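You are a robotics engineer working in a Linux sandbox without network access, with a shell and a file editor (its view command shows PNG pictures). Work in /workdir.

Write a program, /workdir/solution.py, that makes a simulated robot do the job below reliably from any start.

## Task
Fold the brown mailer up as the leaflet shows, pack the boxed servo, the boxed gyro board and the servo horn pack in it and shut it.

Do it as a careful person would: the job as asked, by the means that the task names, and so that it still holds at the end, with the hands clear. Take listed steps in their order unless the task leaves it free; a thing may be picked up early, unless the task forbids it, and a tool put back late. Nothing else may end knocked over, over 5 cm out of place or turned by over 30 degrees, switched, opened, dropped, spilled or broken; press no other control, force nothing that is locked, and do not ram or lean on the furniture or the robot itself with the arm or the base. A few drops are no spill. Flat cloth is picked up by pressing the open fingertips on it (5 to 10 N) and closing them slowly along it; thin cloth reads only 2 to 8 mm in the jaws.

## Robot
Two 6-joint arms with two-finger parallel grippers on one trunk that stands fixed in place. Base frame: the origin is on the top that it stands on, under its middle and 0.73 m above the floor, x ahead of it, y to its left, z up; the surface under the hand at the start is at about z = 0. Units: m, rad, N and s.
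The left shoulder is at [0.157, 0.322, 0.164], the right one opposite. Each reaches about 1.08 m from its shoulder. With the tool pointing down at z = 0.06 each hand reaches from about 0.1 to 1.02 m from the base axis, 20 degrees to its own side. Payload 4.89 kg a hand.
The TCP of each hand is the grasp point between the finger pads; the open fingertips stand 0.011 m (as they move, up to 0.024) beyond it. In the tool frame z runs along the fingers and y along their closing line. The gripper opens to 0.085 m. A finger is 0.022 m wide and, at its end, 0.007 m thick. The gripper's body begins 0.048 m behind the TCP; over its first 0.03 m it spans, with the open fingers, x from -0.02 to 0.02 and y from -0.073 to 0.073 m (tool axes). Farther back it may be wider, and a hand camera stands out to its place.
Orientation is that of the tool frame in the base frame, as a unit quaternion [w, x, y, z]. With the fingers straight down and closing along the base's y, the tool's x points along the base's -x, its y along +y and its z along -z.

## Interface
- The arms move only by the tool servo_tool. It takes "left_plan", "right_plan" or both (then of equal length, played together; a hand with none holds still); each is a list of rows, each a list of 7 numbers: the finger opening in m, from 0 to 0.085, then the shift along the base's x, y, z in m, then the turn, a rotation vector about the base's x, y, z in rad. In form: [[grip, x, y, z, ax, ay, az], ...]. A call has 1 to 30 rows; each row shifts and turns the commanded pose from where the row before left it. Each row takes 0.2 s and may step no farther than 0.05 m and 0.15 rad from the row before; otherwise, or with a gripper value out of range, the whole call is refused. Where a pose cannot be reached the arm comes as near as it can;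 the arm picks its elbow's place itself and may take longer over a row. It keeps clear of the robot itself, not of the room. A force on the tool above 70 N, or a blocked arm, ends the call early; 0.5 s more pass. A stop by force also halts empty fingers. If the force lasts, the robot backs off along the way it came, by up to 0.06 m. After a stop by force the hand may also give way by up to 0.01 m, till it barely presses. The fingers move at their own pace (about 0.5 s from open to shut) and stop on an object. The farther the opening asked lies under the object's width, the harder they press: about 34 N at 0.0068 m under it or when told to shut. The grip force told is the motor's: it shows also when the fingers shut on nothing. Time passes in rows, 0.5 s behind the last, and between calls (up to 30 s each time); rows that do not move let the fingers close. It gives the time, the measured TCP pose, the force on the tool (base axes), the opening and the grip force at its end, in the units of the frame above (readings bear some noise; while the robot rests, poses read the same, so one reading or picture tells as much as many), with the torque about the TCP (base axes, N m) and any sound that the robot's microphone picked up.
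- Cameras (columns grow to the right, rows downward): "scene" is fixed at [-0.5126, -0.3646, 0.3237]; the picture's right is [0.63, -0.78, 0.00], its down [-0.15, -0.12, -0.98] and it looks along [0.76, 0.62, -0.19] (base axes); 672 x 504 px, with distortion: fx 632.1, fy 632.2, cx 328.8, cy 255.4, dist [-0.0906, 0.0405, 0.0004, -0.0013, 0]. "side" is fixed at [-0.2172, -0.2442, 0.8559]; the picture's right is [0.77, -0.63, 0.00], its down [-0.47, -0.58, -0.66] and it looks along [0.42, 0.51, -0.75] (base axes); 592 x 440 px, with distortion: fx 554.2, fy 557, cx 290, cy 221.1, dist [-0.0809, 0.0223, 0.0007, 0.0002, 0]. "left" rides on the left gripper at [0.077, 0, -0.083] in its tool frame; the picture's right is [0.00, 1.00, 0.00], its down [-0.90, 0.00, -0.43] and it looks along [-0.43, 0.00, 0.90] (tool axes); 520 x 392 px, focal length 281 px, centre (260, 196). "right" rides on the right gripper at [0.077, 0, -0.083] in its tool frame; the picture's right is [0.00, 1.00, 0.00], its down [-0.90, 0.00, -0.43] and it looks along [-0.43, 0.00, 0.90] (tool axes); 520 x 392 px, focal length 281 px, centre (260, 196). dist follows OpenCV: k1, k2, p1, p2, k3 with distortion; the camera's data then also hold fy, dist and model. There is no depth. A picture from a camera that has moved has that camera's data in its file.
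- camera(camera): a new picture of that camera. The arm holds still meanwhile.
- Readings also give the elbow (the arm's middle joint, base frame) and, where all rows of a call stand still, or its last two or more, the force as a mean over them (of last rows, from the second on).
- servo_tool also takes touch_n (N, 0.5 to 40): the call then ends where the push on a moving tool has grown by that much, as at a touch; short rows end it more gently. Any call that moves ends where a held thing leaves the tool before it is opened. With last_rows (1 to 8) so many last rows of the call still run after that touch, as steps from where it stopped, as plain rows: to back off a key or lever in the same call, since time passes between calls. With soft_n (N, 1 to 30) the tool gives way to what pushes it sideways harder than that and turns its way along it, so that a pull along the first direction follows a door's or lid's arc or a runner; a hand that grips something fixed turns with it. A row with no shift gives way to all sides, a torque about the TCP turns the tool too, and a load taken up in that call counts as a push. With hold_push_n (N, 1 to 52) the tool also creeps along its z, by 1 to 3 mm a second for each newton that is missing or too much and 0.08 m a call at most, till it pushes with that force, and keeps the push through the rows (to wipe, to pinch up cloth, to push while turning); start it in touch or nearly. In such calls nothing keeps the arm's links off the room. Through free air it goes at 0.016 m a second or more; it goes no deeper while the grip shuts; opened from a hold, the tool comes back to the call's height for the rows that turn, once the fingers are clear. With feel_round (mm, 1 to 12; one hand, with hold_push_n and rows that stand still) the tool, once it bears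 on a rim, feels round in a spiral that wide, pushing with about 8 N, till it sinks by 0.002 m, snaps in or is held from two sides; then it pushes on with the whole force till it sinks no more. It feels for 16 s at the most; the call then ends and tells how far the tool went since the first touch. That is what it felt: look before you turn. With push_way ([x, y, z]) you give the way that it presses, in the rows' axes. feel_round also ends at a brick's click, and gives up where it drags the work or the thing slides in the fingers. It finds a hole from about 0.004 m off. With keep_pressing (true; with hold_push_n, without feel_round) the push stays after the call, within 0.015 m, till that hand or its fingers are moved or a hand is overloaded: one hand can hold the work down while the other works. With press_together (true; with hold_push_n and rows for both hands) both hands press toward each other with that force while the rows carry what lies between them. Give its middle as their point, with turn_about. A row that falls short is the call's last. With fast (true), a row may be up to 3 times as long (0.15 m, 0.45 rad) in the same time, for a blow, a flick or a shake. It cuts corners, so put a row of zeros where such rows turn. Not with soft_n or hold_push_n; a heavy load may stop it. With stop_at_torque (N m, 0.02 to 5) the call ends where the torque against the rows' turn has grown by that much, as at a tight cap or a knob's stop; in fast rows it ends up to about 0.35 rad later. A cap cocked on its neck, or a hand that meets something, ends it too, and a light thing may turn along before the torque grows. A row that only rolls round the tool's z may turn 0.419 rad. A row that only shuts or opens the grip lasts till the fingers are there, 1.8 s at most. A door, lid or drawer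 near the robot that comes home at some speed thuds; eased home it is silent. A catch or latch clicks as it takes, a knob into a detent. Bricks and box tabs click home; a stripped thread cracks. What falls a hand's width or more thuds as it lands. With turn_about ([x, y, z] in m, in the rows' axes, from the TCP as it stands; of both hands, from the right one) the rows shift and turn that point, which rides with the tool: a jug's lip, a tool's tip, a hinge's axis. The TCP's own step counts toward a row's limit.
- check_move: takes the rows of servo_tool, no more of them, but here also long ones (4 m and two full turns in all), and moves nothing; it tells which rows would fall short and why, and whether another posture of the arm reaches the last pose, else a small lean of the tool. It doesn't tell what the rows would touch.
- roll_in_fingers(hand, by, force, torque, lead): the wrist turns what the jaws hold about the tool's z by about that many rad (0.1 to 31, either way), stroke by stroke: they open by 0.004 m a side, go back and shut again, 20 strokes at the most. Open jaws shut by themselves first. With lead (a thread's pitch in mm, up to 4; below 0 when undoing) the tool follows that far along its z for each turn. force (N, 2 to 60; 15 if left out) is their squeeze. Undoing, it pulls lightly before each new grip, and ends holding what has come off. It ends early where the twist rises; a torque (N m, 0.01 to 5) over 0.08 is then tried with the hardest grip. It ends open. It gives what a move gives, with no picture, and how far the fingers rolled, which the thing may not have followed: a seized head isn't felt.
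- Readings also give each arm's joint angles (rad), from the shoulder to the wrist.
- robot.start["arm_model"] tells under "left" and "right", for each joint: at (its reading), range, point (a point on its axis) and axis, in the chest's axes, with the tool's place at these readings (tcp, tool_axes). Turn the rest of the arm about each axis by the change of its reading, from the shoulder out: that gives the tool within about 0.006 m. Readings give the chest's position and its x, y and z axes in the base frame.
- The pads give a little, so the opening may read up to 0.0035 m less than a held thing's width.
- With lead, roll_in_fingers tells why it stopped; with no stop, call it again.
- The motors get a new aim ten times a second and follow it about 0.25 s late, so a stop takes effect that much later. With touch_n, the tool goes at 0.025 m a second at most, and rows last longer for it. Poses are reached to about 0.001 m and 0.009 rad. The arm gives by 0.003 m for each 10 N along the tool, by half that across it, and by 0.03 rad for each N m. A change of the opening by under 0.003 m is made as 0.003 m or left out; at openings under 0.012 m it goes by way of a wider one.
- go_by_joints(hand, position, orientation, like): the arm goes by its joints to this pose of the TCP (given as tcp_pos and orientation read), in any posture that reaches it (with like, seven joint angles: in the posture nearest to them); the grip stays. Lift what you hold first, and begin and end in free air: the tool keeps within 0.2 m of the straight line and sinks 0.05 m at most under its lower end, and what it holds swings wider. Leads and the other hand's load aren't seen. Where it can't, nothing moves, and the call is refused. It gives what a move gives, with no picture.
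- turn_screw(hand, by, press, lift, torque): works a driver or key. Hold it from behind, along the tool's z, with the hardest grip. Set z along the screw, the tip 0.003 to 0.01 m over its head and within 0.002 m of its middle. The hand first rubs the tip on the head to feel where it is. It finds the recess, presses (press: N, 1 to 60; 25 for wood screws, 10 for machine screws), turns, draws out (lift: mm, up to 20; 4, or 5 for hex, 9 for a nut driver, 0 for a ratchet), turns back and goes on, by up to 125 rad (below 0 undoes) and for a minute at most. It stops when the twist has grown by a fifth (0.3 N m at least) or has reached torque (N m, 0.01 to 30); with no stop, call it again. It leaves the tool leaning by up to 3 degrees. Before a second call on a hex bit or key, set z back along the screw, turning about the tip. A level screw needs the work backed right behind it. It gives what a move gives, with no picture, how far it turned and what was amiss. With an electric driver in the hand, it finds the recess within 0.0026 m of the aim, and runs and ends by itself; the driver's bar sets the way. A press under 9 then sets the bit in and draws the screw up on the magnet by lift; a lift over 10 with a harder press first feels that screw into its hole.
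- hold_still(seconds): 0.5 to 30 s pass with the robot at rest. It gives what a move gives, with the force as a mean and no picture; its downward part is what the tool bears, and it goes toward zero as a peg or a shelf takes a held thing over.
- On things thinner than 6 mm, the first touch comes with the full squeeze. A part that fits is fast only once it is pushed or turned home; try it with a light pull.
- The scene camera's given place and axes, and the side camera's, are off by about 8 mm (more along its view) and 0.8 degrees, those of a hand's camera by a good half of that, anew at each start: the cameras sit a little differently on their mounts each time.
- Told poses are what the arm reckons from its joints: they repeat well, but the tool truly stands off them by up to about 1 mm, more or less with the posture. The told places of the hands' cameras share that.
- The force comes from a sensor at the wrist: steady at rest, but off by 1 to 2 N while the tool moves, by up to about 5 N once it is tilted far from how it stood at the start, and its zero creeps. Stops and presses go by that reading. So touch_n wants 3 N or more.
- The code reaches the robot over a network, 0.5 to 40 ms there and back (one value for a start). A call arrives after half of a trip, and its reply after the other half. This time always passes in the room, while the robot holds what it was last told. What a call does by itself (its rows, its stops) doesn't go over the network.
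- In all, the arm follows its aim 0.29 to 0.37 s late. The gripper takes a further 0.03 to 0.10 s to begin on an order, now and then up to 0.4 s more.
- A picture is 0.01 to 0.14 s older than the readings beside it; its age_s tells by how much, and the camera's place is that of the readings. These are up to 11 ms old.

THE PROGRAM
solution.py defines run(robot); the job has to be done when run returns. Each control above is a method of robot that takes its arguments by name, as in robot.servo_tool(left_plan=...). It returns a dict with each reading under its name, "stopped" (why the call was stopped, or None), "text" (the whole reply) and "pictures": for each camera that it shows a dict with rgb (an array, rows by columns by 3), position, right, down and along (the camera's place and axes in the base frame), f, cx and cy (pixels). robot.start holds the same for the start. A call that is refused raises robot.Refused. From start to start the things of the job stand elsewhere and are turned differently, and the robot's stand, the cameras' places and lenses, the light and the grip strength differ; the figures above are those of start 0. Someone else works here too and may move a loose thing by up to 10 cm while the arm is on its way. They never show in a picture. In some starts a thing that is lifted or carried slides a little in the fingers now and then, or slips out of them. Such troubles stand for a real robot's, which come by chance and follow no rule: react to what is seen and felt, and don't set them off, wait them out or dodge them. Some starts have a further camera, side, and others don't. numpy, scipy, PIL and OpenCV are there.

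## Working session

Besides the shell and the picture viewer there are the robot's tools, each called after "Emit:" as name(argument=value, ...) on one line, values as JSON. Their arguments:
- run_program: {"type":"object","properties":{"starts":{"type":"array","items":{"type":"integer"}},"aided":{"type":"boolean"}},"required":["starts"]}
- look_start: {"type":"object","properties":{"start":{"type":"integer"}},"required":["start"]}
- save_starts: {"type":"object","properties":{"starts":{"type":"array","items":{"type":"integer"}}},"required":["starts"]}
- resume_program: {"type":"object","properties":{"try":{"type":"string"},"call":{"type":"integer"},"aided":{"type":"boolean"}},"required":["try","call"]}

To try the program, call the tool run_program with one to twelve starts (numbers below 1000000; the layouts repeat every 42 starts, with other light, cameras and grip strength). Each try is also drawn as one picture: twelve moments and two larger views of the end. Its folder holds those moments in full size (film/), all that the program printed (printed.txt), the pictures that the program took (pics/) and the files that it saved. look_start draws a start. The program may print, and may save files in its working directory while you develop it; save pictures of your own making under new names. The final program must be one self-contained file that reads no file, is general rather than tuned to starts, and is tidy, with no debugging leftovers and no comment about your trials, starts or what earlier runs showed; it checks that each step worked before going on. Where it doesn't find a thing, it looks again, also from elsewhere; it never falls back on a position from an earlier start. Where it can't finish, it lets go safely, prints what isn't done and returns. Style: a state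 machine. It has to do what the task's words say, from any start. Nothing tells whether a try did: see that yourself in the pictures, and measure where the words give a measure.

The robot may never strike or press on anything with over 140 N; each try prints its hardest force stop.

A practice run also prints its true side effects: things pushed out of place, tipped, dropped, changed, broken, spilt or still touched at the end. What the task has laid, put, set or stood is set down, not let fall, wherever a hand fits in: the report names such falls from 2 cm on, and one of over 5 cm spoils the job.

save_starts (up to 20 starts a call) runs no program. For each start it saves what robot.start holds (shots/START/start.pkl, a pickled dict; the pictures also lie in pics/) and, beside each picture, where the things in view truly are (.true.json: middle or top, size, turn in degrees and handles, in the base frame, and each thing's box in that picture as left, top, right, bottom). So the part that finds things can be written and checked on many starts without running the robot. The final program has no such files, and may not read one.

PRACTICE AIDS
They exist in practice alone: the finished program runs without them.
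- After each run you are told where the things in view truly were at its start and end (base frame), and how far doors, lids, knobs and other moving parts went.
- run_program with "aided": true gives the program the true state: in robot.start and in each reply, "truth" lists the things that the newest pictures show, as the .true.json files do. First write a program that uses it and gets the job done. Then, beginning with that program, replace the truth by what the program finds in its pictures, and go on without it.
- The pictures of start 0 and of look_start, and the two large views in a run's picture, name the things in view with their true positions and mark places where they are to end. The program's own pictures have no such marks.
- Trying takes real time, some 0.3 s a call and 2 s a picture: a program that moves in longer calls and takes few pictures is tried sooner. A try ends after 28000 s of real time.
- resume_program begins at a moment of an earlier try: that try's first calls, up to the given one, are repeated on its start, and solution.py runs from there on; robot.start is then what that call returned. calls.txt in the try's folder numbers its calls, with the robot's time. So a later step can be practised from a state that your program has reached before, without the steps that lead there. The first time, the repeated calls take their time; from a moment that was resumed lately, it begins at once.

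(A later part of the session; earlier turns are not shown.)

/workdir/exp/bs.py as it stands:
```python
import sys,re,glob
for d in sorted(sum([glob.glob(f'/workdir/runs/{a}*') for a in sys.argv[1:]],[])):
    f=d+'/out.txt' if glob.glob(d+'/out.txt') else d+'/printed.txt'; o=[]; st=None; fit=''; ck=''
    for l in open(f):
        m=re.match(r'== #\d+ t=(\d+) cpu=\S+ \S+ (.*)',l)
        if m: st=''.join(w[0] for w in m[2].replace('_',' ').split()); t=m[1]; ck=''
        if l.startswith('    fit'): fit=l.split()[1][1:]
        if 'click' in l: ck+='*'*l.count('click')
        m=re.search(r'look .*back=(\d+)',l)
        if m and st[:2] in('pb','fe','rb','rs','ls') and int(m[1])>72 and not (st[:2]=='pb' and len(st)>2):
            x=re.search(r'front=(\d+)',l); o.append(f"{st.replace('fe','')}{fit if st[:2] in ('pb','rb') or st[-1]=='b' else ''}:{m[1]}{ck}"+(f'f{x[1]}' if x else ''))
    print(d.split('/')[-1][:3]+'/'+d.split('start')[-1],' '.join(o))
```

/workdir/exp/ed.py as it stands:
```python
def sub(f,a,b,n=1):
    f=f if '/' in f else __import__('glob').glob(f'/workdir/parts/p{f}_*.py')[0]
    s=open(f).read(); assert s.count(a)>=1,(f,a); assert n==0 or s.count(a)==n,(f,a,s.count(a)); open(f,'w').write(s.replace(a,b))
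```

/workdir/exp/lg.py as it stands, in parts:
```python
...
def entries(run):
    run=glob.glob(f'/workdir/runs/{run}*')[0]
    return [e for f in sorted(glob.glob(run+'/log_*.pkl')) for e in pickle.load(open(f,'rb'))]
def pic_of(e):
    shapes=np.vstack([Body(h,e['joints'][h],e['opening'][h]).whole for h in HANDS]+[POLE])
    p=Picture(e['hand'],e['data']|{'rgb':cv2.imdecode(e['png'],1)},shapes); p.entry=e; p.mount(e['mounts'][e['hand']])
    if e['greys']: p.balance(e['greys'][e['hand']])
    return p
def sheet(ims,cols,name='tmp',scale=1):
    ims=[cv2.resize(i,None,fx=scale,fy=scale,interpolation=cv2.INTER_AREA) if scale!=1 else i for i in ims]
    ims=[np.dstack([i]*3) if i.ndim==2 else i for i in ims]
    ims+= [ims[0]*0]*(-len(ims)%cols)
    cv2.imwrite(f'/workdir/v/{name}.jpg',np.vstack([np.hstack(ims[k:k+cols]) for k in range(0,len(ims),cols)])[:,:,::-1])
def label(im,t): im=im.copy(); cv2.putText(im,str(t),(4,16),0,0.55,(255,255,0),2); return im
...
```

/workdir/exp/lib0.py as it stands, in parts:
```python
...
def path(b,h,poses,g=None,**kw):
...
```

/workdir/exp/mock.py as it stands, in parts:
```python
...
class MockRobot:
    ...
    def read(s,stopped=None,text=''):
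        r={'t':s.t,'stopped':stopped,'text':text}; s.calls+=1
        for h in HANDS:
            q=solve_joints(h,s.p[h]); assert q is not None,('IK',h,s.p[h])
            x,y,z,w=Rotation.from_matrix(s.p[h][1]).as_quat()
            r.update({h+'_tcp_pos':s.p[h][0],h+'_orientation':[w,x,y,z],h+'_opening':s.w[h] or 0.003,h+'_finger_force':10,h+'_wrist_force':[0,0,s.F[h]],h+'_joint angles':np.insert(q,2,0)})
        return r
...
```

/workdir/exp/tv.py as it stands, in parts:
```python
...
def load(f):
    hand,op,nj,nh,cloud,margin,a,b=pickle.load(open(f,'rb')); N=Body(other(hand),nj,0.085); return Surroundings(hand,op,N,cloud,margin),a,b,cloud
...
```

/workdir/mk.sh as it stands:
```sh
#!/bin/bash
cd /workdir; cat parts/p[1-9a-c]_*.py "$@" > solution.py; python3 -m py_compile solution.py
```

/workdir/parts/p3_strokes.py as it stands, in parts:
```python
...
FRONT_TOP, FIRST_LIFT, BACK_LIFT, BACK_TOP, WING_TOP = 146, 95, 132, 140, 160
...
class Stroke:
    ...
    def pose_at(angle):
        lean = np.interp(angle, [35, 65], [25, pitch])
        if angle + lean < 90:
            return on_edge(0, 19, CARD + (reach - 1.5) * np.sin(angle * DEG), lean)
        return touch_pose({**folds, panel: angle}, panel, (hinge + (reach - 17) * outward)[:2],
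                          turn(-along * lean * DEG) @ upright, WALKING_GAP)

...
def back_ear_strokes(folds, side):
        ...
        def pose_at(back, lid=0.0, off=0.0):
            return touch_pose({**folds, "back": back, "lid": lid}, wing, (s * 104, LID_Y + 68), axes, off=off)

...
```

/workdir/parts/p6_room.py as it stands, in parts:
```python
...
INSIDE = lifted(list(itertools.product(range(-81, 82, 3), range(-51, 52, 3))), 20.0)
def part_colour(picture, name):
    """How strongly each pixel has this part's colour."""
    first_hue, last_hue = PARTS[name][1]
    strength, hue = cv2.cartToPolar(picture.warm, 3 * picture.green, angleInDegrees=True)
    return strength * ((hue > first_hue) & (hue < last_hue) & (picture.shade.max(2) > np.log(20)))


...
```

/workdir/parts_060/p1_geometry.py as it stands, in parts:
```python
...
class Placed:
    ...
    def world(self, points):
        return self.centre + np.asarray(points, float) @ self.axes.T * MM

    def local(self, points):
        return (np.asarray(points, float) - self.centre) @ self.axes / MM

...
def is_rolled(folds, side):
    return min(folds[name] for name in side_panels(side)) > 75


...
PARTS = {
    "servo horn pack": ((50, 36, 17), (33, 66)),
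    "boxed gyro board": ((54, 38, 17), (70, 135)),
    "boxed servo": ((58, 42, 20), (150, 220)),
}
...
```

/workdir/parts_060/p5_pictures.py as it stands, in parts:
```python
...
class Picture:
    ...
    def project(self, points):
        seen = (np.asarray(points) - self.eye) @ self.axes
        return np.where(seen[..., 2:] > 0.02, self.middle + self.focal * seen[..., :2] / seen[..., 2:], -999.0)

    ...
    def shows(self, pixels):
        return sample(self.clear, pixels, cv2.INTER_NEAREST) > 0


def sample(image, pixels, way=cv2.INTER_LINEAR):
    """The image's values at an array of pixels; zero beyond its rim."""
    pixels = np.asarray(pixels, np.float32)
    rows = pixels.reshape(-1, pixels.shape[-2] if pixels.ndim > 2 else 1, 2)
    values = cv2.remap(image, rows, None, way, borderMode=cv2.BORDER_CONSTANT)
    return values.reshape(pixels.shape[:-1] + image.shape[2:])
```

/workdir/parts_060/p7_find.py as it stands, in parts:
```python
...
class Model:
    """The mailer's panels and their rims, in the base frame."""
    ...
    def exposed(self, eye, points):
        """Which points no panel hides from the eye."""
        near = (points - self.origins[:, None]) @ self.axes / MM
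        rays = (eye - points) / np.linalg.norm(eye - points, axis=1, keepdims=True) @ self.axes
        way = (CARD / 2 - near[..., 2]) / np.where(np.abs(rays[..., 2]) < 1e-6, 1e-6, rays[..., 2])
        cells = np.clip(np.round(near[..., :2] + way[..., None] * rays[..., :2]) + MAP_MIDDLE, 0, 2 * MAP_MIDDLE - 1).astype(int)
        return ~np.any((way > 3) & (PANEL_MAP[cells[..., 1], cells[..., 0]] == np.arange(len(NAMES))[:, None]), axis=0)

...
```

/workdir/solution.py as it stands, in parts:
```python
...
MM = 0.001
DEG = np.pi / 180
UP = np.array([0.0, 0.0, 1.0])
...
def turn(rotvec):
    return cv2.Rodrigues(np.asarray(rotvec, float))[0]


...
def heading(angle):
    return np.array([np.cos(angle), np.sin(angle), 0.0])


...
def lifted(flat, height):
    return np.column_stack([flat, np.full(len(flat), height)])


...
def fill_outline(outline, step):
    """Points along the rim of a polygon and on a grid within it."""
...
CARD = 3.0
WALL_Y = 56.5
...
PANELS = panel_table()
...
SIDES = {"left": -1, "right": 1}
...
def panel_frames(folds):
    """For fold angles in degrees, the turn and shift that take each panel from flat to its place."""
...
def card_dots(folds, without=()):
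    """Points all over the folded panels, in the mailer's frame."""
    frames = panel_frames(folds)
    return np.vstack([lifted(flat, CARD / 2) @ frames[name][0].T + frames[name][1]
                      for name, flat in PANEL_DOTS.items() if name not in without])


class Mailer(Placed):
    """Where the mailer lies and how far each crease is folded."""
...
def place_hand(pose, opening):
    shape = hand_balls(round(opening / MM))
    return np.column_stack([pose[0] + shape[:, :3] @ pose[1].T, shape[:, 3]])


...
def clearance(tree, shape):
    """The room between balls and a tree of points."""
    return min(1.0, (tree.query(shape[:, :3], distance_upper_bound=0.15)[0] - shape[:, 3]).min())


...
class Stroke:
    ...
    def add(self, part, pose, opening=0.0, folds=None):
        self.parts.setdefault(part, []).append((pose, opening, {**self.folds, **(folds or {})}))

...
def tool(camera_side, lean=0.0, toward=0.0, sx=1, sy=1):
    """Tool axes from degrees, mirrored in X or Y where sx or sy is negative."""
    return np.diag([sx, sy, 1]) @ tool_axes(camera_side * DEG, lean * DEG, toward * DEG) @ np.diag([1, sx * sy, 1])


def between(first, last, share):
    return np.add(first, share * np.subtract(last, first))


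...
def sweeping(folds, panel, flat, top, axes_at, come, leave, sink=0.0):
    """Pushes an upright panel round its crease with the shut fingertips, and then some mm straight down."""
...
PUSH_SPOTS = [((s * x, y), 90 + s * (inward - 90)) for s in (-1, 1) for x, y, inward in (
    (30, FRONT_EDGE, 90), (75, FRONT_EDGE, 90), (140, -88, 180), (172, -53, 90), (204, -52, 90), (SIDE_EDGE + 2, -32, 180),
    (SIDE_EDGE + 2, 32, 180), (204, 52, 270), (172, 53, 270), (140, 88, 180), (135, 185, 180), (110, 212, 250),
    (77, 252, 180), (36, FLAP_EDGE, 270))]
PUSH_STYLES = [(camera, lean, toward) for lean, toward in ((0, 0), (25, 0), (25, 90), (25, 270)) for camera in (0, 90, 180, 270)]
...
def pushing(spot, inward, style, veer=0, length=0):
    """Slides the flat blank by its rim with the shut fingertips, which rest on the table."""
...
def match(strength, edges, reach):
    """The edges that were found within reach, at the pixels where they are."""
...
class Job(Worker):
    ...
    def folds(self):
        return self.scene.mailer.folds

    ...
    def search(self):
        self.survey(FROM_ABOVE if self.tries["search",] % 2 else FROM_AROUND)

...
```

```bash
cd /workdir && python3 - <<'E'
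import glob,re,sys,numpy as np
sys.path.insert(0,'/workdir')
from solution import *
tab={}
for spot,inward in PUSH_SPOTS:
    for st in PUSH_STYLES:
        p=pushing(spot,inward,st,0,30).parts['push'][0][0][0][:2]*1000
        tab.setdefault(tuple(np.round(p)+0.0),set()).add((st[0]%180,st[1],st[2]%180))
rows=[]
for f in sorted(glob.glob('runs/05[5-9]*/out.txt')+glob.glob('runs/06[0-3]*/out.txt')):
    L=open(f).read().split('\n')
    for i,l in enumerate(L):
        m=re.match(r'    push (\w+) \[\s*(\S+)\s+(\S+)\s*\] -> \[\s*(\S+)\s+(\S+)\s*\]',l)
        if m:
            a=np.array([float(m[k]) for k in (2,3,4,5)]); txt=' '.join(L[i+1:i+5]).split('==')[0]
            p=re.search(r'predicted \(([^)]*)\)',txt); q=re.search(r'look \S+ \(([^)]*)\)',txt)
            e='STOP'
            if p and q:
                p,q=(np.array(eval(x[1])) for x in (p,q)); e=f'{np.linalg.norm(p[:2]-q[:2])*1000:.0f},{(p[2]-q[2]+180)%360-180:.0f}'
            rows.append((str(sorted(tab.get(tuple(a[:2]),[]))),round(np.linalg.norm(a[2:]-a[:2])),e,'PRESS' in txt))
import collections
d=collections.defaultdict(list)
for s,l,e,p in rows: d[s].append(f'{l}:{e}'+'P'*p)
for s in d: print(s,len(d[s]),' '.join(d[s]))
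E
```

```text
[(0, 0, 0)] 40 123:8,7 123:8,6 122:9,4 122:6,3 70:6,2 120:20,2 120:6,-5 121:14,-4 121:14,4 120:21,2 121:11,3 121:12,4 121:8,2 121:19,5 70:STOP 70:STOP 70:STOP 70:STOP 121:13,4 121:13,2 121:20,4 122:8,5 120:19,2 120:20,2 120:11,-1 71:11,-4 120:21,2 31:4,1 30:4,1 120:6,-2 121:4,-1 120:9,1 121:16,5 31:3,1 30:3,0 121:3,-2 120:6,-2 121:7,-4 120:14,-2 120:19,3
[(0, 25, 0)] 21 119:9,2 120:9,-8 119:14,-7 70:13,5 70:6,6 120:7,1 119:29,6 70:13,5 119:9,3 119:30,5 119:62,25 119:26,16 120:9,-3 119:15,-6 30:5,1 120:12,-8 120:STOP 120:10,-3 70:4,2 119:16,-6 119:10,3
[(0, 25, 90)] 11 119:7,-6 118:13,4 30:3,-1 73:4,-5 121:5,6 71:7,5 121:7,7 67:5,2 74:9,3 119:19,2 73:7,-4
[(90, 0, 0)] 18 119:10,4 121:3,-6 121:STOPP 119:10,3 121:21,1 120:9,2 70:6,1 120:19,-3 121:11,-8 121:STOP 121:STOP 121:STOP 121:STOP 121:STOP 121:STOP 121:STOP 121:STOP 121:STOP
[(90, 25, 90)] 4 72:22,-9 117:9,-4 119:9,14 119:23,-14
[(90, 25, 0)] 5 118:11,5 119:13,1 70:16,-0 119:11,-2 119:29,-5
```

```bash
cd /workdir && grep -B1 -A3 -h "push " runs/05[5-9]*/out.txt runs/06[0-3]*/out.txt | grep -v "^    look\|^    predicted\|^==\|^--\|^    parked\|^    push\|^    fit\|^    carried\|^    survey\|^    table" | cut -c1-200 | sort | uniq -c; for r in 85 88 107 122 125 86 90 92 104; do echo "=== $r"; grep -v "^    look\|^    predicted\|^==\|^    parked\|^    push\|^    fit\|^    carried\|^    survey\|^    table\|heard: click, click'\]" runs/063_start$r/out.txt | cut -c1-190; done; python3 exp/bs.py 063
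```

```text
      1     #142 PRESS  at 70 N
      1     #142 t=386.5 ['stopped in row 13 (left hand): the force on the tool passed its limit at 70 N (the readings are from after the']
      1     glance (0.072,0.187,296.0) err 2.5,3.6,0.1  
      1     glance (0.081,0.166,275.0) err 0.9,4.7,0.2  
      1     glance (0.089,0.183,323.0) err 4.8,1.7,0.3  
      1     glance (0.106,0.144,3.0) err 5.6,-2.8,0.2  
      1     glance (0.113,0.213,316.0) err 4.5,2.2,0.4  
      1     glance (0.123,0.216,344.0) err 4.9,0.3,0.0  
      1     glance (0.123,0.216,344.0) err 5.5,-0.4,0.1  
      1     glance (0.162,0.214,353.0) err 5.5,-0.3,0.7  
      1     glance (0.199,0.111,17.0) err -2.0,-1.4,0.2  
      1     glance (0.217,-0.186,104.0) err -0.4,1.8,-0.4  
      1     poor fit 0.07/235 of 1 pictures
      1     poor fit 0.08/225 of 1 pictures
      1     poor fit 0.11/234 of 1 pictures
      1     poor fit 0.15/205 of 1 pictures
      1     poor fit 0.64/262 of 1 pictures
     10   the left hand was stopped
      1   the mailer is not where it was
      4   there is no free way for the right hand
=== 85
    glance (0.399,-0.117,182.0) err -2.1,2.3,-0.4  
    glance (0.318,-0.118,150.0) err -2.7,0.7,-0.0  
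    #537 t=1609.4 ['stopped in row 18 (right hand): the held thing left the tool; the commanded pose is now the measured one']
    #548 t=1636.3 ['stopped in row 3 (left hand): the held thing left the tool; the commanded pose is now the measured one']
    #563 t=1678.1 ['stopped in row 3 (right hand): the held thing left the tool; the commanded pose is now the measured one']
calls 573 t 1713.7 cpu 287
=== 88
    poor fit 0.08/225 of 1 pictures
    glance (0.217,-0.186,104.0) err -0.4,1.8,-0.4  
  the mailer is not where it was
    glance (0.256,-0.209,82.0) err 0.9,1.5,-0.4  
  the mailer is not where it was
    #598 t=1874.7 ['stopped in row 3 (left hand): the held thing left the tool; the commanded pose is now the measured one']
    #614 t=1918.9 ['stopped in row 3 (right hand): the held thing left the tool; the commanded pose is now the measured one']
calls 625 t 1951.5 cpu 330
=== 107
    #76 t=245.7 ['stopped in row 6 (left hand): the held thing left the tool; the commanded pose is now the measured one']
  the boxed gyro board has slipped out
    #378 t=1238.5 ['stopped in row 16 (right hand): the held thing left the tool; the commanded pose is now the measured one']
    #379 t=1239.0 ['stopped in row 1 (right hand): the held thing left the tool; the commanded pose is now the measured one']
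  the boxed gyro board lies out of this grasp's reach
    #577 t=1785.0 ['stopped in row 3 (right hand): the held thing left the tool; the commanded pose is now the measured one']
calls 588 t 1816.5 cpu 325
=== 122
    glance (0.243,0.000,330.0) err -2.1,-1.7,0.4  
    glance (0.359,-0.081,345.0) err -1.7,-2.0,-0.2  
    glance (0.401,-0.120,330.0) err -0.5,-2.0,0.5  
    glance (0.400,-0.159,271.0) err 1.5,-1.6,-0.5  
    #620 t=1918.2 ['stopped in row 3 (left hand): the held thing left the tool; the commanded pose is now the measured one']
calls 631 t 1949.4 cpu 285
=== 125
    #58 t=161.2 ['stopped in row 6 (left hand): the held thing left the tool; the commanded pose is now the measured one']
  the boxed servo has slipped out
    #73 t=211.6 ['stopped in row 6 (left hand): the held thing left the tool; the commanded pose is now the measured one']
  the boxed servo has slipped out
    glance (0.081,0.166,275.0) err 0.9,4.7,0.2  
    glance (0.072,0.187,296.0) err 2.5,3.6,0.1  
    glance (0.113,0.213,316.0) err 4.5,2.2,0.4  
    poor fit 0.15/205 of 1 pictures
    glance (0.089,0.183,323.0) err 4.8,1.7,0.3  
    glance (0.123,0.216,344.0) err 5.5,-0.4,0.1  
    poor fit 0.11/234 of 1 pictures
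    glance (0.123,0.216,344.0) err 4.9,0.3,0.0  
    poor fit 0.07/235 of 1 pictures
    glance (0.162,0.214,353.0) err 5.5,-0.3,0.7  
    glance (0.106,0.144,3.0) err 5.6,-2.8,0.2  
    glance (0.199,0.111,17.0) err -2.0,-1.4,0.2  
    glance (0.178,0.012,23.0) err 4.4,-3.5,0.0  
    #211 t=739.5 ['stopped in row 6 (right hand): the held thing left the tool; the commanded pose is now the measured one']
    glance (0.178,0.011,23.0) err 3.5,-2.0,-0.0  
    glance (0.236,-0.078,346.0) err 4.4,-1.0,-1.0  
    poor fit 0.64/634 of 3 pictures
    poor fit 0.64/633 of 3 pictures
    poor fit 0.64/561 of 3 pictures
    poor fit 0.64/561 of 3 pictures
    glance (0.238,-0.084,349.0) err 3.3,0.3,-0.6  
    glance (0.237,-0.078,330.0) err 3.6,-0.2,0.0  
    glance (0.236,-0.077,330.0) err 2.8,0.9,0.2  
  there is no free way for the right hand
    glance (0.360,-0.117,330.0) err 3.8,0.4,0.5  
    glance (0.360,-0.116,330.0) err 2.6,-0.2,0.8  
    glance (0.278,-0.078,315.0) err 2.8,-0.0,0.0  
    glance (0.319,-0.119,315.0) err 3.3,1.1,0.3  
    glance (0.320,-0.120,285.0) err 2.6,3.5,0.5  
    glance (0.359,-0.037,285.0) err 3.2,0.2,0.0  
    #716 t=2287.3 ['stopped in row 3 (left hand): the held thing left the tool; the commanded pose is now the measured one']
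calls 727 t 2319.6 cpu 436
=== 86
    #557 t=1666.7 ['stopped in row 3 (left hand): the held thing left the tool; the commanded pose is now the measured one']
calls 568 t 1699.2 cpu 193
=== 90
    #128 t=476.8 ['stopped in row 3 (right hand): the held thing left the tool; the commanded pose is now the measured one']
    glance (0.201,0.121,240.0) err -2.5,-1.4,-0.1  
    glance (0.199,-0.083,240.0) err -1.3,-2.1,0.1  back=75(74) flap=8(2) RFE=-1(-8)
  the mailer is not where it was
    glance (0.281,0.040,270.0) err -1.3,0.0,0.1  back=77(76)
  the mailer is not where it was
    #644 t=2094.8 ['stopped in row 3 (left hand): the held thing left the tool; the commanded pose is now the measured one']
calls 655 t 2126.2 cpu 490
=== 92
    glance (0.280,0.039,269.0) err -1.0,-0.0,1.0  
    glance (0.281,0.039,284.0) err -1.2,-0.7,1.0  
    #587 t=1826.4 ['stopped in row 3 (left hand): the held thing left the tool; the commanded pose is now the measured one']
calls 598 t 1858.6 cpu 223
=== 104
    glance (0.318,-0.322,142.0) err -1.4,1.7,-0.4  
    glance (0.281,-0.356,194.0) err 2.4,1.4,-0.4  
    glance (0.324,-0.355,209.0) err 3.8,1.2,-0.2  
    glance (0.362,-0.236,240.0) err 4.5,0.3,0.0  
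    #624 t=1883.1 ['stopped in row 3 (right hand): the held thing left the tool; the commanded pose is now the measured one']
calls 635 t 1915.2 cpu 353
063/104 pb2:84 pb0:88 pb0:90 lb3:84 lb3:80 lf:80 rb2:79 rf:79 lsl:79 rbl0:87 rbl0:87 rsl:88** lsr:88 rbr0:91 rsr:91**
063/107 pb0:89 lb3:79 lf:79 rb3:78 rf:79 lsl:79 rbl0:86 rsl:88** lsr:88 rsr:89**
063/122 pb0:90 rb3:80 rf:80 lb3:79 lf:79 lsr:80 rbr0:86 rsr:88** lsl:88 rsl:89**
063/125 pb0:89 rb3:78 rb3:77 rf:78 lb3:79 lf:79 lsr:78 rbr1:85 rbr0:85 rsr:88** lsl:88 rsl:89**
063/85 pb0:88 lb0:80 lf:79 rb3:77 rf:78 lsl:78 rbl0:83 rbl0:83 rbl0:83 rsl:88** lsr:88 rsr:89**
063/86 pb1:88 lb3:78 lf:79 rb2:79 rf:79 lsr:79 rbr0:88 rsr:88** lsl:88 rsl:89**
063/87 pb0:90 lb3:82 lf:82 rb2:79 rf:79 lsr:80 rbr0:89 rsr:88** lsl:88 rsl:89**
063/88 pb0:87 rb2:80 rf:80 lb3:78 lf:79 lsl:79 rbl0:84 rbl0:84 rsl:88** lsr:88 rsr:89**
063/90 pb2:88 lb3:74 lf:75 rb2:77 rf:77 lsr:76 rbr0:87 rsr:88** lsl:88 rsl:89**
063/91 
063/92 pb0:90 lb3:80 lf:80 rb2:78 rf:79 lsr:80 rbr0:86 rsr:88** lsl:88 rsl:89**
063/99 pb2:87 pb0:93 lb3:85 lb3:85 lb3:85 lb3:85 lb3:85grep: runs/05[5-9]*/out.txt: No such file or directory
```

```bash
cd /workdir && export OMP_NUM_THREADS=1; grep -n "fold_ear" -A3 runs/063_start125/out.txt | grep -v "^--" | cut -c1-170 | head -24;  grep -n "fold_ear left back" -B1 -A4 runs/063_start104/out.txt | cut -c1-170; cat > /tmp/ear.py <<'E'
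import sys; sys.path[:0]=['/workdir']
from solution import *
def strokes(folds,side,behind,come):
    s=SIDES[side]; wall=turn([(folds["back"]-90)*DEG,0,0]); ear=side+' back ear'
    styles = [((315, 45, 5), (250, 30, -60)), ((270, 55, -10), (270, 30, -60)), ((270, 45, 5), (240, 25, -40)),
              ((270, 45, -20), (240, 25, -40)), ((45, 45, -20), (20, 45, -35)), ((90, 55, 5), (50, 45, -35))]
    f=folds|{ear:folds[ear]-behind}
    return [sweeping(f, ear, (s * 128, WALL_Y + 13), 162, lambda share: wall @ tool(*between(first, last, max(0,share)), s), come, [(s * 20, -5, 5), (s * 50, -10, 50)]) for first, last in styles]
for behind,come in ((0,[(60,0,25),(30,0,0)]),(15,[(60,25,25),(28,12,0)]),(20,[(55,35,25),(25,18,0)]),(25,[(50,35,25),(22,20,0)])):
  for bel,true in ((0,0),(-15,-15),(-20,-28),(-30,-35)):
    f=Mailer((0,0),0,{'front':90,'back':88,'right back ear':bel}).folds; ft=f|{'right back ear':true}
    fr=panel_frames(ft); ear=lifted(fill_outline(PANELS['right back ear'][3],2.0),CARD/2)@fr['right back ear'][0].T+fr['right back ear'][1]
    T=cKDTree(ear*MM); O=cKDTree(card_dots(ft,('right back ear',))*MM); o=[]
    for st in strokes(f,'right',behind,come):
        K=st.parts['come']; r=9; r2=9; low=9
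        for a,b in zip(K,K[1:]):
            for u in np.linspace(0,1,12):
                B=place_hand((between(a[0][0],b[0][0],u),a[0][1]),0.0); r=min(r,clearance(T,B)-0.0015); r2=min(r2,clearance(O,B)); low=min(low,(B[:,2]-B[:,3]).min())
        o.append(f'{r*1000:.0f}/{r2*1000:.0f}/{low*1000:.0f}')
    print(behind,bel,true,*o)
E
python3 /tmp/ear.py
```

```text
91:== #285 t=1018 cpu=297 21:30:08 fold_ear right back
92-    glance (0.238,-0.084,349.0) err 3.3,0.3,-0.6  
93-    carried to (0.240,-0.080,330.0) #295
94-    glance (0.237,-0.078,330.0) err 3.6,-0.2,0.0  
97:== #313 t=1104 cpu=307 21:32:59 fold_ear right back
98-    glance (0.236,-0.077,330.0) err 2.8,0.9,0.2  
99-    fit r3 hold 2 room 9 #320
100-    look 0.95/487 (0.236,-0.075,331.0) err 2.6,-0.1,-0.3  back=77(76)
101:== #333 t=1158 cpu=311 21:34:46 fold_ear right front
102-    fit r0 hold 2 room 9 #333
103-    look 0.92/575 (0.236,-0.075,331.0) err 2.6,0.1,-0.5  back=78(78)
104:== #346 t=1203 cpu=314 21:36:19 fold_ear left back
105-    carried to (0.360,-0.120,330.0) #357
106-    fit r4 hold 2 room 8 #361
107-  there is no free way for the right hand
110:== #377 t=1299 cpu=349 21:39:09 fold_ear left back
111-    fit l3 hold 0 room 6 #380
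112-    look 0.73/673 (0.360,-0.117,330.0) err 3.8,0.4,0.5  back=79(79)
113:== #396 t=1373 cpu=355 21:41:46 fold_ear left front
114-    glance (0.360,-0.117,330.0) err 3.8,0.4,0.5  
115-    fit l0 hold 2 room 14 #404
116-    look 0.76/667 (0.360,-0.116,330.0) err 2.6,-0.2,0.8  back=79(79)
36-    look 0.92/639 (0.322,-0.358,209.0) err 0.6,-0.5,-0.2  back=90(85) flap=-1(-17) LBE=-27(-21) lid=-13(0)
37:== #219 t=673 cpu=200 21:22:27 fold_ear left back
38-    glance (0.324,-0.355,209.0) err 3.8,1.2,-0.2  
39-    carried to (0.360,-0.240,240.0) #228
40-    glance (0.362,-0.236,240.0) err 4.5,0.3,0.0  
41-    fit l3 hold 2 room 9 #234
42-    look 0.88/620 (0.362,-0.236,240.0) err -0.5,0.4,-0.2  back=84(78) lid=-13(0)
43:== #248 t=786 cpu=238 21:25:27 fold_ear left back
44-    fit l3 hold 2 room 9 #248
45-    look 0.85/715 (0.362,-0.237,240.0) err -0.9,-0.6,-0.2  back=80(74) lid=-13(0)
46-== #261 t=826 cpu=242 21:27:00 fold_ear left front
47-    fit l0 hold 2 room 12 #261
0 0 0 9/15/9 7/13/7 9/16/10 3/8/9 6/18/9 9/15/9
0 -15 -15 5/11/8 2/19/13 6/25/13 -5/-3/14 1/25/9 6/25/13
0 -20 -28 -0/10/8 -5/17/15 -2/27/13 -5/-7/16 -4/26/9 -2/28/13
0 -30 -35 -1/10/8 -4/16/15 -2/32/13 -4/-2/16 -4/20/9 -1/32/13
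15 0 0 13/11/8 9/19/13 15/25/13 2/-3/14 6/25/9 17/26/13
15 -15 -15 8/10/8 2/16/15 10/32/13 -2/-1/16 0/20/9 11/32/13
15 -20 -28 2/10/8 -2/16/15 4/34/13 -5/0/15 -1/17/9 5/34/13
15 -30 -35 -0/7/8 -4/16/15 3/37/13 -6/4/15 -5/9/9 3/38/13
20 0 0 15/10/8 9/17/15 18/27/13 3/-7/16 7/26/9 19/28/13
20 -15 -15 9/10/8 2/16/15 12/34/13 -1/0/15 -1/17/9 12/34/13
20 -20 -28 3/9/8 -2/16/15 5/36/13 -4/2/15 -2/14/9 5/36/13
20 -30 -35 -0/3/10 -4/17/15 2/34/13 -5/5/15 -7/5/11 2/39/12
25 0 0 17/10/8 10/16/15 20/30/13 5/-4/16 8/23/9 21/30/13
25 -15 -15 11/9/8 3/16/15 13/36/13 -1/2/15 -0/14/9 14/36/13
25 -20 -28 4/7/8 -3/16/15 5/37/13 -5/4/15 -6/9/9 6/38/13
25 -30 -35 -3/0/12 -6/18/15 2/30/13 -7/6/15 -8/2/13 3/39/12
```

```bash
cd /workdir && export OMP_NUM_THREADS=1; python3 exp/bs.py 060; grep -A3 -h "press_back" runs/063_start{104,85,88,86,90,99}/out.txt | grep "look\|fit" | cut -c1-150
```

```text
060/43 pb0:86 lb0:79 lf:78 rb3:77 rf:77 lsl:77 rbl0:81 rsl:83 lsr:83 rbr0:86 rsr:88**
060/45 
060/46 pb0:86 lb1:78 lf:78 rb2:76 rf:76 lsl:77 rbl0:83 rsl:83 lsr:83 rbr0:91 rsr:83 rbr0:83 rsr:88**
060/47 pb0:85 rb0:79 rf:78 lb0:77 lf:77 lsr:76 rbr0:84 rsr:84 lsl:83 rbl0:91 rsl:90**
060/53 pb0:86 lb2:78 lf:78 rb2:74 rf:76 lsr:76 rbr0:84 rsr:88** lsl:88 rsl:89**
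060/65 pb0:86 rbr0:76 rsr:76
060/68 pb0:87 lb3:78 lf:78 rb3:75 rf:76 lsl:77 rbl0:82 rsl:83 lsr:83 rsr:89**
060/72 pb0:87 rb3:78 rf:78 lb2:75 lf:78 lsr:77 rbr0:83 rsr:88** lsl:88 rsl:89**
060/73 pb0:86 pb0:89 pb0:90 pb0:91 rb2:78 rf:78 lb3:78 lf:79 lsl:80 rbl0:87 rsl:88** lsr:88 rsr:89**
060/75 pb0:86 lb1:77 lf:78 rb2:74 rf:74 lsr:75 rbr0:85 rsr:88** lsl:88 rsl:89**
060/80 pb0:86 rb1:76 rf:77 lb0:77 lf:77 lsl:77 rbl0:81 rsl:80 rbl0:81 rsl:81 rbl0:83 rsl:81 rbl0:87 rsl:82 rbl0:86 rsl:82
060/83 
    fit r2 hold 2 room 9 #175
    look 0.93/714 (0.322,-0.358,209.0) err 0.3,-0.2,0.2  back=84(82) lid=-5(0)
    fit r0 hold 2 room 6 #189
    look 0.93/698 (0.322,-0.358,209.0) err 0.4,-0.4,-0.1  back=88(83) flap=-1(-7) lid=-10(0)
    fit r0 hold 2 room 8 #204
    look 0.92/639 (0.322,-0.358,209.0) err 0.6,-0.5,-0.2  back=90(85) flap=-1(-17) LBE=-27(-21) lid=-13(0)
    fit r0 hold 3 room 14 #132
    look 0.90/608 (0.401,-0.117,182.0) err -0.1,2.3,-0.4  back=88(89) LFE=-1(-8) RFE=-1(-8)
    fit l0 hold 5 room 13 #215
    look 0.91/524 (0.242,-0.241,2.0) err -0.8,-0.4,0.0  back=87(88)
    fit r1 hold 2 room 5 #165
    look 0.98/620 (0.228,-0.111,217.0) err -0.2,0.5,0.0  back=88(89) LFE=-1(-8) RFE=-1(-8)
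    fit l2 hold 5 room 7 #233
    look 0.93/448 (0.200,0.121,240.0) err -3.0,-0.6,-0.1  back=88(88) LFE=-1(-8) RFE=-1(-8)
    fit r2 hold 0 room 14 #175
    look 0.88/589 (0.282,-0.240,225.0) err 0.9,0.3,-0.5  back=87(88) LBE=-14(-18) LFE=-4(-8) RFE=-4(-8)
    fit r0 hold 0 room 14 #189
    look 0.88/550 (0.282,-0.240,224.0) err 0.9,1.0,0.3  back=93(94) LBE=-28(-22) LFE=-4(-8) RFE=-4(-8)
```

```bash
cd /workdir && export OMP_NUM_THREADS=1; cat > /tmp/ear.py <<'E'
import sys; sys.path[:0]=['/workdir']
from solution import *
def strokes(folds,side,behind,k):
    s=SIDES[side]; wall=turn([(folds["back"]-90)*DEG,0,0]); ear=side+' back ear'
    styles = [((315, 45, 5), (250, 30, -60)), ((270, 55, -10), (270, 30, -60)), ((270, 45, 5), (240, 25, -40)),
              ((270, 45, -20), (240, 25, -40)), ((45, 45, -20), (20, 45, -35)), ((90, 55, 5), (50, 45, -35))]
    start=folds[ear]-behind
    f=folds|{ear:start}; way=heading(-start*DEG)*[s,1,0]
    def ax(share,first,last):
        c,l,t=between(first,last,max(0,share)); b=-162*min(0,share)
        return wall@tool(c+k[0]*b,l,t+k[1]*b,s)
    return [sweeping(f, ear, (s * 128, WALL_Y + 13), 162, lambda share: ax(share,first,last), [60*way+25*UP,30*way], [(s * 20, -5, 5), (s * 50, -10, 50)]) for first, last in styles]
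for behind,k in ((0,(1,1)),(8,(1,1)),(12,(1,1)),(8,(0,1)),(12,(0,1))):
  for bel,true in ((0,0),(0,-8),(-15,-15),(-20,-28),(-30,-35)):
    f=Mailer((0,0),0,{'front':90,'back':88,'right back ear':bel}).folds; ft=f|{'right back ear':true}
    fr=panel_frames(ft); ear=lifted(fill_outline(PANELS['right back ear'][3],2.0),CARD/2)@fr['right back ear'][0].T+fr['right back ear'][1]
    T=cKDTree(ear*MM); O=cKDTree(card_dots(ft,('right back ear',))*MM); o=[]
    for st in strokes(f,'right',behind,k):
        K=st.parts['come']; r=9; r2=9; low=9; r3=9
        for a,b in zip(K,K[1:]):
            for u in np.linspace(0,1,12):
                B=place_hand((between(a[0][0],b[0][0],u),a[0][1]),0.0); r=min(r,clearance(T,B)-0.0015); r2=min(r2,clearance(O,B)); low=min(low,(B[:,2]-B[:,3]).min())
        for key in st.parts['fold'][:9]: r3=min(r3,clearance(O,place_hand(key[0],0.0)))
        o.append(f'{r*1000:.0f}/{r2*1000:.0f}/{r3*1000:.0f}')
    print(behind,k,bel,true,*o)
E
python3 /tmp/ear.py
```

```text
0 (1, 1) 0 0 9/15/9 7/13/4 9/16/2 3/8/6 6/18/5 9/15/3
0 (1, 1) 0 -8 4/15/9 -0/13/4 2/16/2 -1/8/6 -0/18/5 2/15/3
0 (1, 1) -15 -15 9/17/9 7/23/4 9/24/2 3/8/6 6/25/8 9/24/3
0 (1, 1) -20 -28 4/19/9 -0/26/5 2/27/2 -1/9/7 -0/28/9 2/27/2
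0 (1, 1) -30 -35 6/26/9 3/32/4 5/32/3 1/15/6 2/33/8 5/32/2
8 (1, 1) 0 0 13/15/9 14/18/4 14/20/2 7/7/6 9/22/8 15/20/3
8 (1, 1) 0 -8 9/15/9 7/18/4 9/20/2 3/7/6 6/22/8 9/20/3
8 (1, 1) -15 -15 13/21/9 14/28/4 14/28/2 7/11/6 9/29/8 15/28/3
8 (1, 1) -20 -28 9/24/9 7/31/5 9/31/2 3/14/7 6/32/9 9/31/2
8 (1, 1) -30 -35 10/31/9 9/35/4 11/35/5 4/21/6 8/36/8 11/35/3
12 (1, 1) 0 0 16/16/9 17/21/5 17/22/2 10/7/7 11/24/9 17/22/2
12 (1, 1) 0 -8 11/16/9 10/21/5 12/22/2 5/7/7 8/24/9 12/22/2
12 (1, 1) -15 -15 16/24/9 17/30/5 17/30/2 10/13/6 11/31/8 17/30/3
12 (1, 1) -20 -28 11/27/9 10/32/4 12/33/4 5/17/6 8/34/8 12/32/3
12 (1, 1) -30 -35 13/34/9 13/36/4 14/36/5 7/24/6 9/37/8 14/36/4
8 (0, 1) 0 0 15/15/9 13/20/4 15/22/2 5/4/5 9/21/8 15/22/3
8 (0, 1) 0 -8 10/15/9 7/20/4 10/22/2 2/4/5 6/21/8 10/22/3
8 (0, 1) -15 -15 16/25/9 14/29/4 16/29/2 7/26/5 9/29/8 16/30/3
8 (0, 1) -20 -28 10/31/9 8/32/5 10/31/2 4/31/3 6/31/9 10/32/2
8 (0, 1) -30 -35 11/35/9 11/36/4 13/27/5 7/34/5 8/36/8 13/36/3
12 (0, 1) 0 0 18/17/9 15/24/5 18/25/2 7/7/3 11/23/9 18/24/2
12 (0, 1) 0 -8 12/17/9 10/24/5 13/25/2 3/7/3 8/23/9 13/24/2
12 (0, 1) -15 -15 19/30/9 17/31/5 18/31/2 10/31/3 12/31/8 19/31/3
12 (0, 1) -20 -28 13/33/9 11/34/4 13/29/4 6/33/5 8/33/8 13/34/3
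12 (0, 1) -30 -35 14/36/9 14/37/4 15/27/5 9/29/3 9/37/8 15/37/4
```

```bash
cd /workdir && export OMP_NUM_THREADS=1; python3 - <<'E'
import sys; sys.path.insert(0,'exp')
from ed import sub
sub('3','''def back_ear_strokes(folds, side):
    s = SIDES[side]
    wall = turn([(folds["back"] - 90) * DEG, 0, 0])
''','''def back_ear_strokes(folds, side):
    """Comes in well behind an ear, which may be bent back, and folds it forward."""
    s, ear = SIDES[side], side + " back ear"
    wall, start = turn([(folds["back"] - 90) * DEG, 0, 0]), folds[ear] - 8
    outward = heading(max(0.0, -start) * DEG) * [s, 1, 0]

    def axes_at(share, first, last):
        bent_back = max(0.0, -share * EAR_TOP)
        return wall @ tool(*between(first, last, max(0.0, share)) + (bent_back, 0, bent_back), s)

''')
sub('3','''    return [sweeping(folds, side + " back ear", (s * 128, WALL_Y + 13), 162,
                     lambda share: wall @ tool(*between(first, last, share), s),
                     [(s * 60, 0, 25), (s * 30, 0, 0)], [(s * 20, -5, 5), (s * 50, -10, 50)])
            for first, last in styles]''','''    return [sweeping(folds | {ear: start}, ear, (s * 128, WALL_Y + 13), EAR_TOP, lambda share: axes_at(share, *style),
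                     [60 * outward + 25 * UP, 30 * outward], [(s * 20, -5, 5), (s * 50, -10, 50)])
            for style in styles]''')
sub('3','FRONT_TOP, FIRST_LIFT, BACK_LIFT, BACK_TOP, WING_TOP = 146, 95, 132, 140, 160','FRONT_TOP, FIRST_LIFT, BACK_LIFT, BACK_TOP, EAR_TOP, WING_TOP = 146, 95, 132, 140, 162, 160')
sub('3','''        stroke.come(pose_at(start, off=10), 0.0, (s * 45, 25, 50))''','''        stroke.come(pose_at(start, min(0.0, folds["lid"]), 10), 0.0, (s * 45, 25, 50))''')
sub('3','''PUSH_STYLES = [(camera, lean, toward) for lean, toward in ((0, 0), (25, 0), (25, 90), (25, 270)) for camera in (0, 90, 180, 270)]''',
'''# The fingers push with their narrow side, or overhang the card: their flat side would ride up on it.
PUSH_STYLES = [(camera, lean, toward) for lean, toward in ((0, 0), (25, 0), (25, 90), (25, 270)) for camera in (0, 180)] + [(90, 25, 0), (270, 25, 0)]''')
sub('7','''    angles = np.arange(-20.0, 121, 2.5 if name == "back" else 5)
    return [] if name.endswith(("base", "top", "inner")) else [{name: angle} for angle in angles]''','''    if name == "back":
        return [{"back": back, "lid": lid} for back in np.arange(0.0, 111, 2.5) for lid in (0.0, -6.0, -12.0) if back > 70 or not lid]
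    return [] if name.endswith(("base", "top", "inner")) else [{name: angle} for angle in np.arange(-35.0, 121, 5)]''')
sub('a','(88, 86, 80)','(86.5, 85, 80)')
E
./mk.sh; cat > /tmp/inside.py <<'E'
import sys; sys.path[:0]=['/workdir','/workdir/exp']
from lg import *
import os
out=[]
for d in sorted(glob.glob('/workdir/runs/06[03]_*')):
    run=os.path.basename(d); E=entries(run+'/') if False else [e for f in sorted(glob.glob(d+'/log_*.pkl')) for e in pickle.load(open(f,'rb'))]
    known={}
    for e in E:
        for n in PARTS:
            if n in e['truth']: known[n]=e['truth'][n]['centre']
        if e['tag']=='look' and e['belief'] and e['state'] and e['state'][0] in('pack','recover','roll_side'):
            m=Mailer(*e['belief'])
            if not all(is_rolled(m.folds,s) for s in SIDES): continue
            ins={n:bool(np.abs(m.local(known[n])[:2]).max()<85) for n in PARTS if n in known}
            out.append((run,e,ins))
pickle.dump(out,open('/tmp/inside.pkl','wb')); print(len(out))
E
python3 /tmp/inside.py; cat > /tmp/in2.py <<'E'
import sys; sys.path[:0]=['/workdir','/workdir/exp']
from lg import *
D=pickle.load(open('/tmp/inside.pkl','rb')); R={}
for run,e,ins in D:
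    p=pic_of(e); m=Mailer(*e['belief']); spots=m.world(INSIDE); px=p.project(spots); ok=p.shows(px)&Model(m).exposed(p.eye,spots)
    for n in ins:
        a=9*((sample(cv2.medianBlur(part_colour(p,n),3),px)>0.25)&ok).sum()
        R.setdefault((n,ins[n]),{}).setdefault((run,e['state'],e['n']//12),[]).append(a)
for k in sorted(R):
    v=sorted((max(a),r[0][4:]) for r,a in R[k].items()); print(k,len(v),v[:12] if k[1] else v[-12:])
E
python3 /tmp/in2.py
```

```text
309
('boxed gyro board', False) 75 [(0, 'start87'), (0, 'start87'), (0, 'start87'), (0, 'start88'), (0, 'start88'), (0, 'start88'), (0, 'start90'), (0, 'start90'), (0, 'start90'), (0, 'start92'), (0, 'start92'), (0, 'start92')]
('boxed gyro board', True) 50 [(0, 'start43'), (351, 'start43'), (540, 'start43'), (675, 'start107'), (756, 'start68'), (882, 'start46'), (900, 'start53'), (936, 'start86'), (945, 'start46'), (972, 'start122'), (1017, 'start72'), (1026, 'start53')]
('boxed servo', False) 68 [(0, 'start73'), (0, 'start75'), (0, 'start75'), (0, 'start75'), (0, 'start85'), (0, 'start86'), (0, 'start87'), (0, 'start87'), (0, 'start87'), (0, 'start88'), (0, 'start90'), (0, 'start92')]
('boxed servo', True) 57 [(0, 'start43'), (432, 'start125'), (531, 'start125'), (549, 'start43'), (594, 'start125'), (756, 'start90'), (837, 'start88'), (855, 'start88'), (963, 'start122'), (963, 'start125'), (963, 'start92'), (972, 'start88')]
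('servo horn pack', False) 76 [(306, 'start86'), (315, 'start122'), (333, 'start88'), (351, 'start104'), (387, 'start87'), (423, 'start125'), (450, 'start87'), (459, 'start90'), (477, 'start88'), (513, 'start125'), (639, 'start107'), (972, 'start92')]
('servo horn pack', True) 49 [(0, 'start43'), (189, 'start43'), (594, 'start46'), (738, 'start43'), (792, 'start43'), (1062, 'start47'), (1062, 'start68'), (1143, 'start43'), (1170, 'start73'), (1179, 'start47'), (1179, 'start72'), (1233, 'start43')]
```

```bash
cd /workdir && export OMP_NUM_THREADS=1; cat > /tmp/in3.py <<'E'
import sys; sys.path[:0]=['/workdir','/workdir/exp']
from lg import *
D=pickle.load(open('/tmp/inside.pkl','rb')); n='servo horn pack'; rows=[]
G=lifted(list(itertools.product(np.arange(-90,90,1.0),np.arange(-60,60,1.0))),20.0)
for run,e,ins in D:
    if n not in ins: continue
    p=pic_of(e); m=Mailer(*e['belief']); spots=m.world(INSIDE); px=p.project(spots); ok=p.shows(px)&Model(m).exposed(p.eye,spots)
    c=(sample(cv2.medianBlur(part_colour(p,n),3),px)>0.25)&ok
    q=p.project(m.world(G)).reshape(180,120,2); im=sample(p.rgb,q).transpose(1,0,2); mk=sample(part_colour(p,n),q).T
    rows.append((ins[n],9*c.sum(),run[4:],np.vstack([np.clip(im*1.6,0,255).astype(np.uint8),np.dstack([np.uint8(np.clip(mk*200,0,255))]*3)])))
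F=sorted([r for r in rows if not r[0]],key=lambda r:-r[1])[:8]; T=[r for r in rows if r[0] and r[1]>500][::7][:8]
sheet([label(np.ascontiguousarray(r[3]),f'{r[2]} {r[1]}') for r in F+T],8,'tmp',1.0)
E
python3 /tmp/in3.py
```

```text
(no output)
```

View /workdir/v/tmp.jpg

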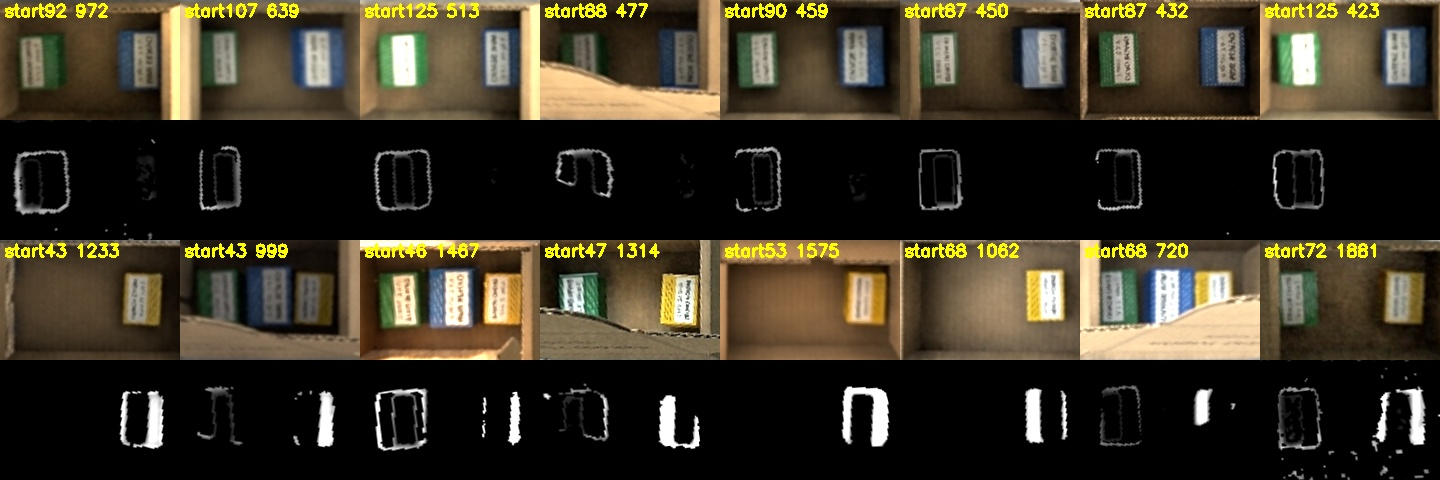

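```bash
cd /workdir && export OMP_NUM_THREADS=1; cat > /tmp/in2.py <<'E'
import sys; sys.path[:0]=['/workdir','/workdir/exp']
from lg import *
D=pickle.load(open('/tmp/inside.pkl','rb')); R={}; n='servo horn pack'; g=0; last=None
for run,e,ins in D:
    if n not in ins: continue
    key=(run,e['state'],e['belief'][2]['back'],tuple(e['belief'][0])); 
    p=pic_of(e); m=Mailer(*e['belief']); spots=m.world(INSIDE); px=p.project(spots); ok=p.shows(px)&Model(m).exposed(p.eye,spots)
    c=cv2.medianBlur(part_colour(p,n),3); green=cv2.medianBlur(part_colour(p,'boxed gyro board'),3)>0.25
    for th in (0.25,0.6,0.8,1.0):
      for dil in (0,5,7):
        cc=c*(cv2.dilate(np.uint8(green),np.ones((dil,dil)))==0) if dil else c
        a=9*((sample(cc,px)>th)&ok).sum()
        R.setdefault((th,dil,ins[n]),{}).setdefault(key,[]).append(a)
for k in sorted(R):
    v=sorted((max(a),r[0][9:]) for r,a in R[k].items()); print(k,len(v),*(f'{a}:{b}' for a,b in (v[:9] if k[2] else v[-6:])))
E
python3 /tmp/in2.py
```

```text
(0.25, 0, False) 44 450:87 459:90 477:88 513:125 639:107 972:92
(0.25, 0, True) 37 0:43 594:46 738:43 1062:47 1062:68 1170:73 1179:72 1233:43 1314:68
(0.25, 5, False) 44 135:125 180:122 243:104 297:87 414:107 639:92
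(0.25, 5, True) 37 0:43 594:46 621:43 1044:46 1062:47 1062:68 1143:43 1170:43 1170:73
(0.25, 7, False) 44 117:85 180:122 234:104 270:87 387:107 585:92
(0.25, 7, True) 37 0:43 594:43 594:46 999:46 1062:47 1062:68 1143:43 1143:43 1170:73
(0.6, 0, False) 44 126:125 153:87 189:87 189:88 207:90 441:92
(0.6, 0, True) 37 0:43 477:43 567:46 828:68 954:46 963:68 972:47 1026:43 1026:43
(0.6, 5, False) 44 54:87 54:88 54:90 72:122 108:87 306:92
(0.6, 5, True) 37 0:43 477:43 567:46 819:46 828:68 900:43 927:46 936:43 963:68
(0.6, 7, False) 44 27:88 36:90 45:85 72:122 99:87 288:92
(0.6, 7, True) 37 0:43 477:43 567:46 783:46 828:68 882:43 900:46 936:43 963:68
(0.8, 0, False) 44 27:87 36:107 45:88 72:87 81:90 81:92
(0.8, 0, True) 37 0:43 396:43 558:46 774:68 783:46 810:43 828:43 846:68 873:47
(0.8, 5, False) 44 9:85 9:87 18:87 18:88 27:90 36:92
(0.8, 5, True) 37 0:43 396:43 558:46 684:46 774:46 774:68 810:43 828:43 846:68
(0.8, 7, False) 44 0:92 9:72 9:85 9:87 18:90 36:92
(0.8, 7, True) 37 0:43 396:43 558:46 666:46 747:46 774:68 810:43 828:43 846:68
(1.0, 0, False) 44 0:90 0:90 0:90 0:92 0:92 0:92
(1.0, 0, True) 37 0:43 279:43 540:46 567:46 639:46 702:68 729:68 738:43 747:72
(1.0, 5, False) 44 0:90 0:90 0:90 0:92 0:92 0:92
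(1.0, 5, True) 37 0:43 279:43 540:46 558:46 558:46 702:68 729:68 738:43 747:72
(1.0, 7, False) 44 0:90 0:90 0:90 0:92 0:92 0:92
(1.0, 7, True) 37 0:43 279:43 540:46 549:46 558:46 702:68 729:68 738:43 747:72
```

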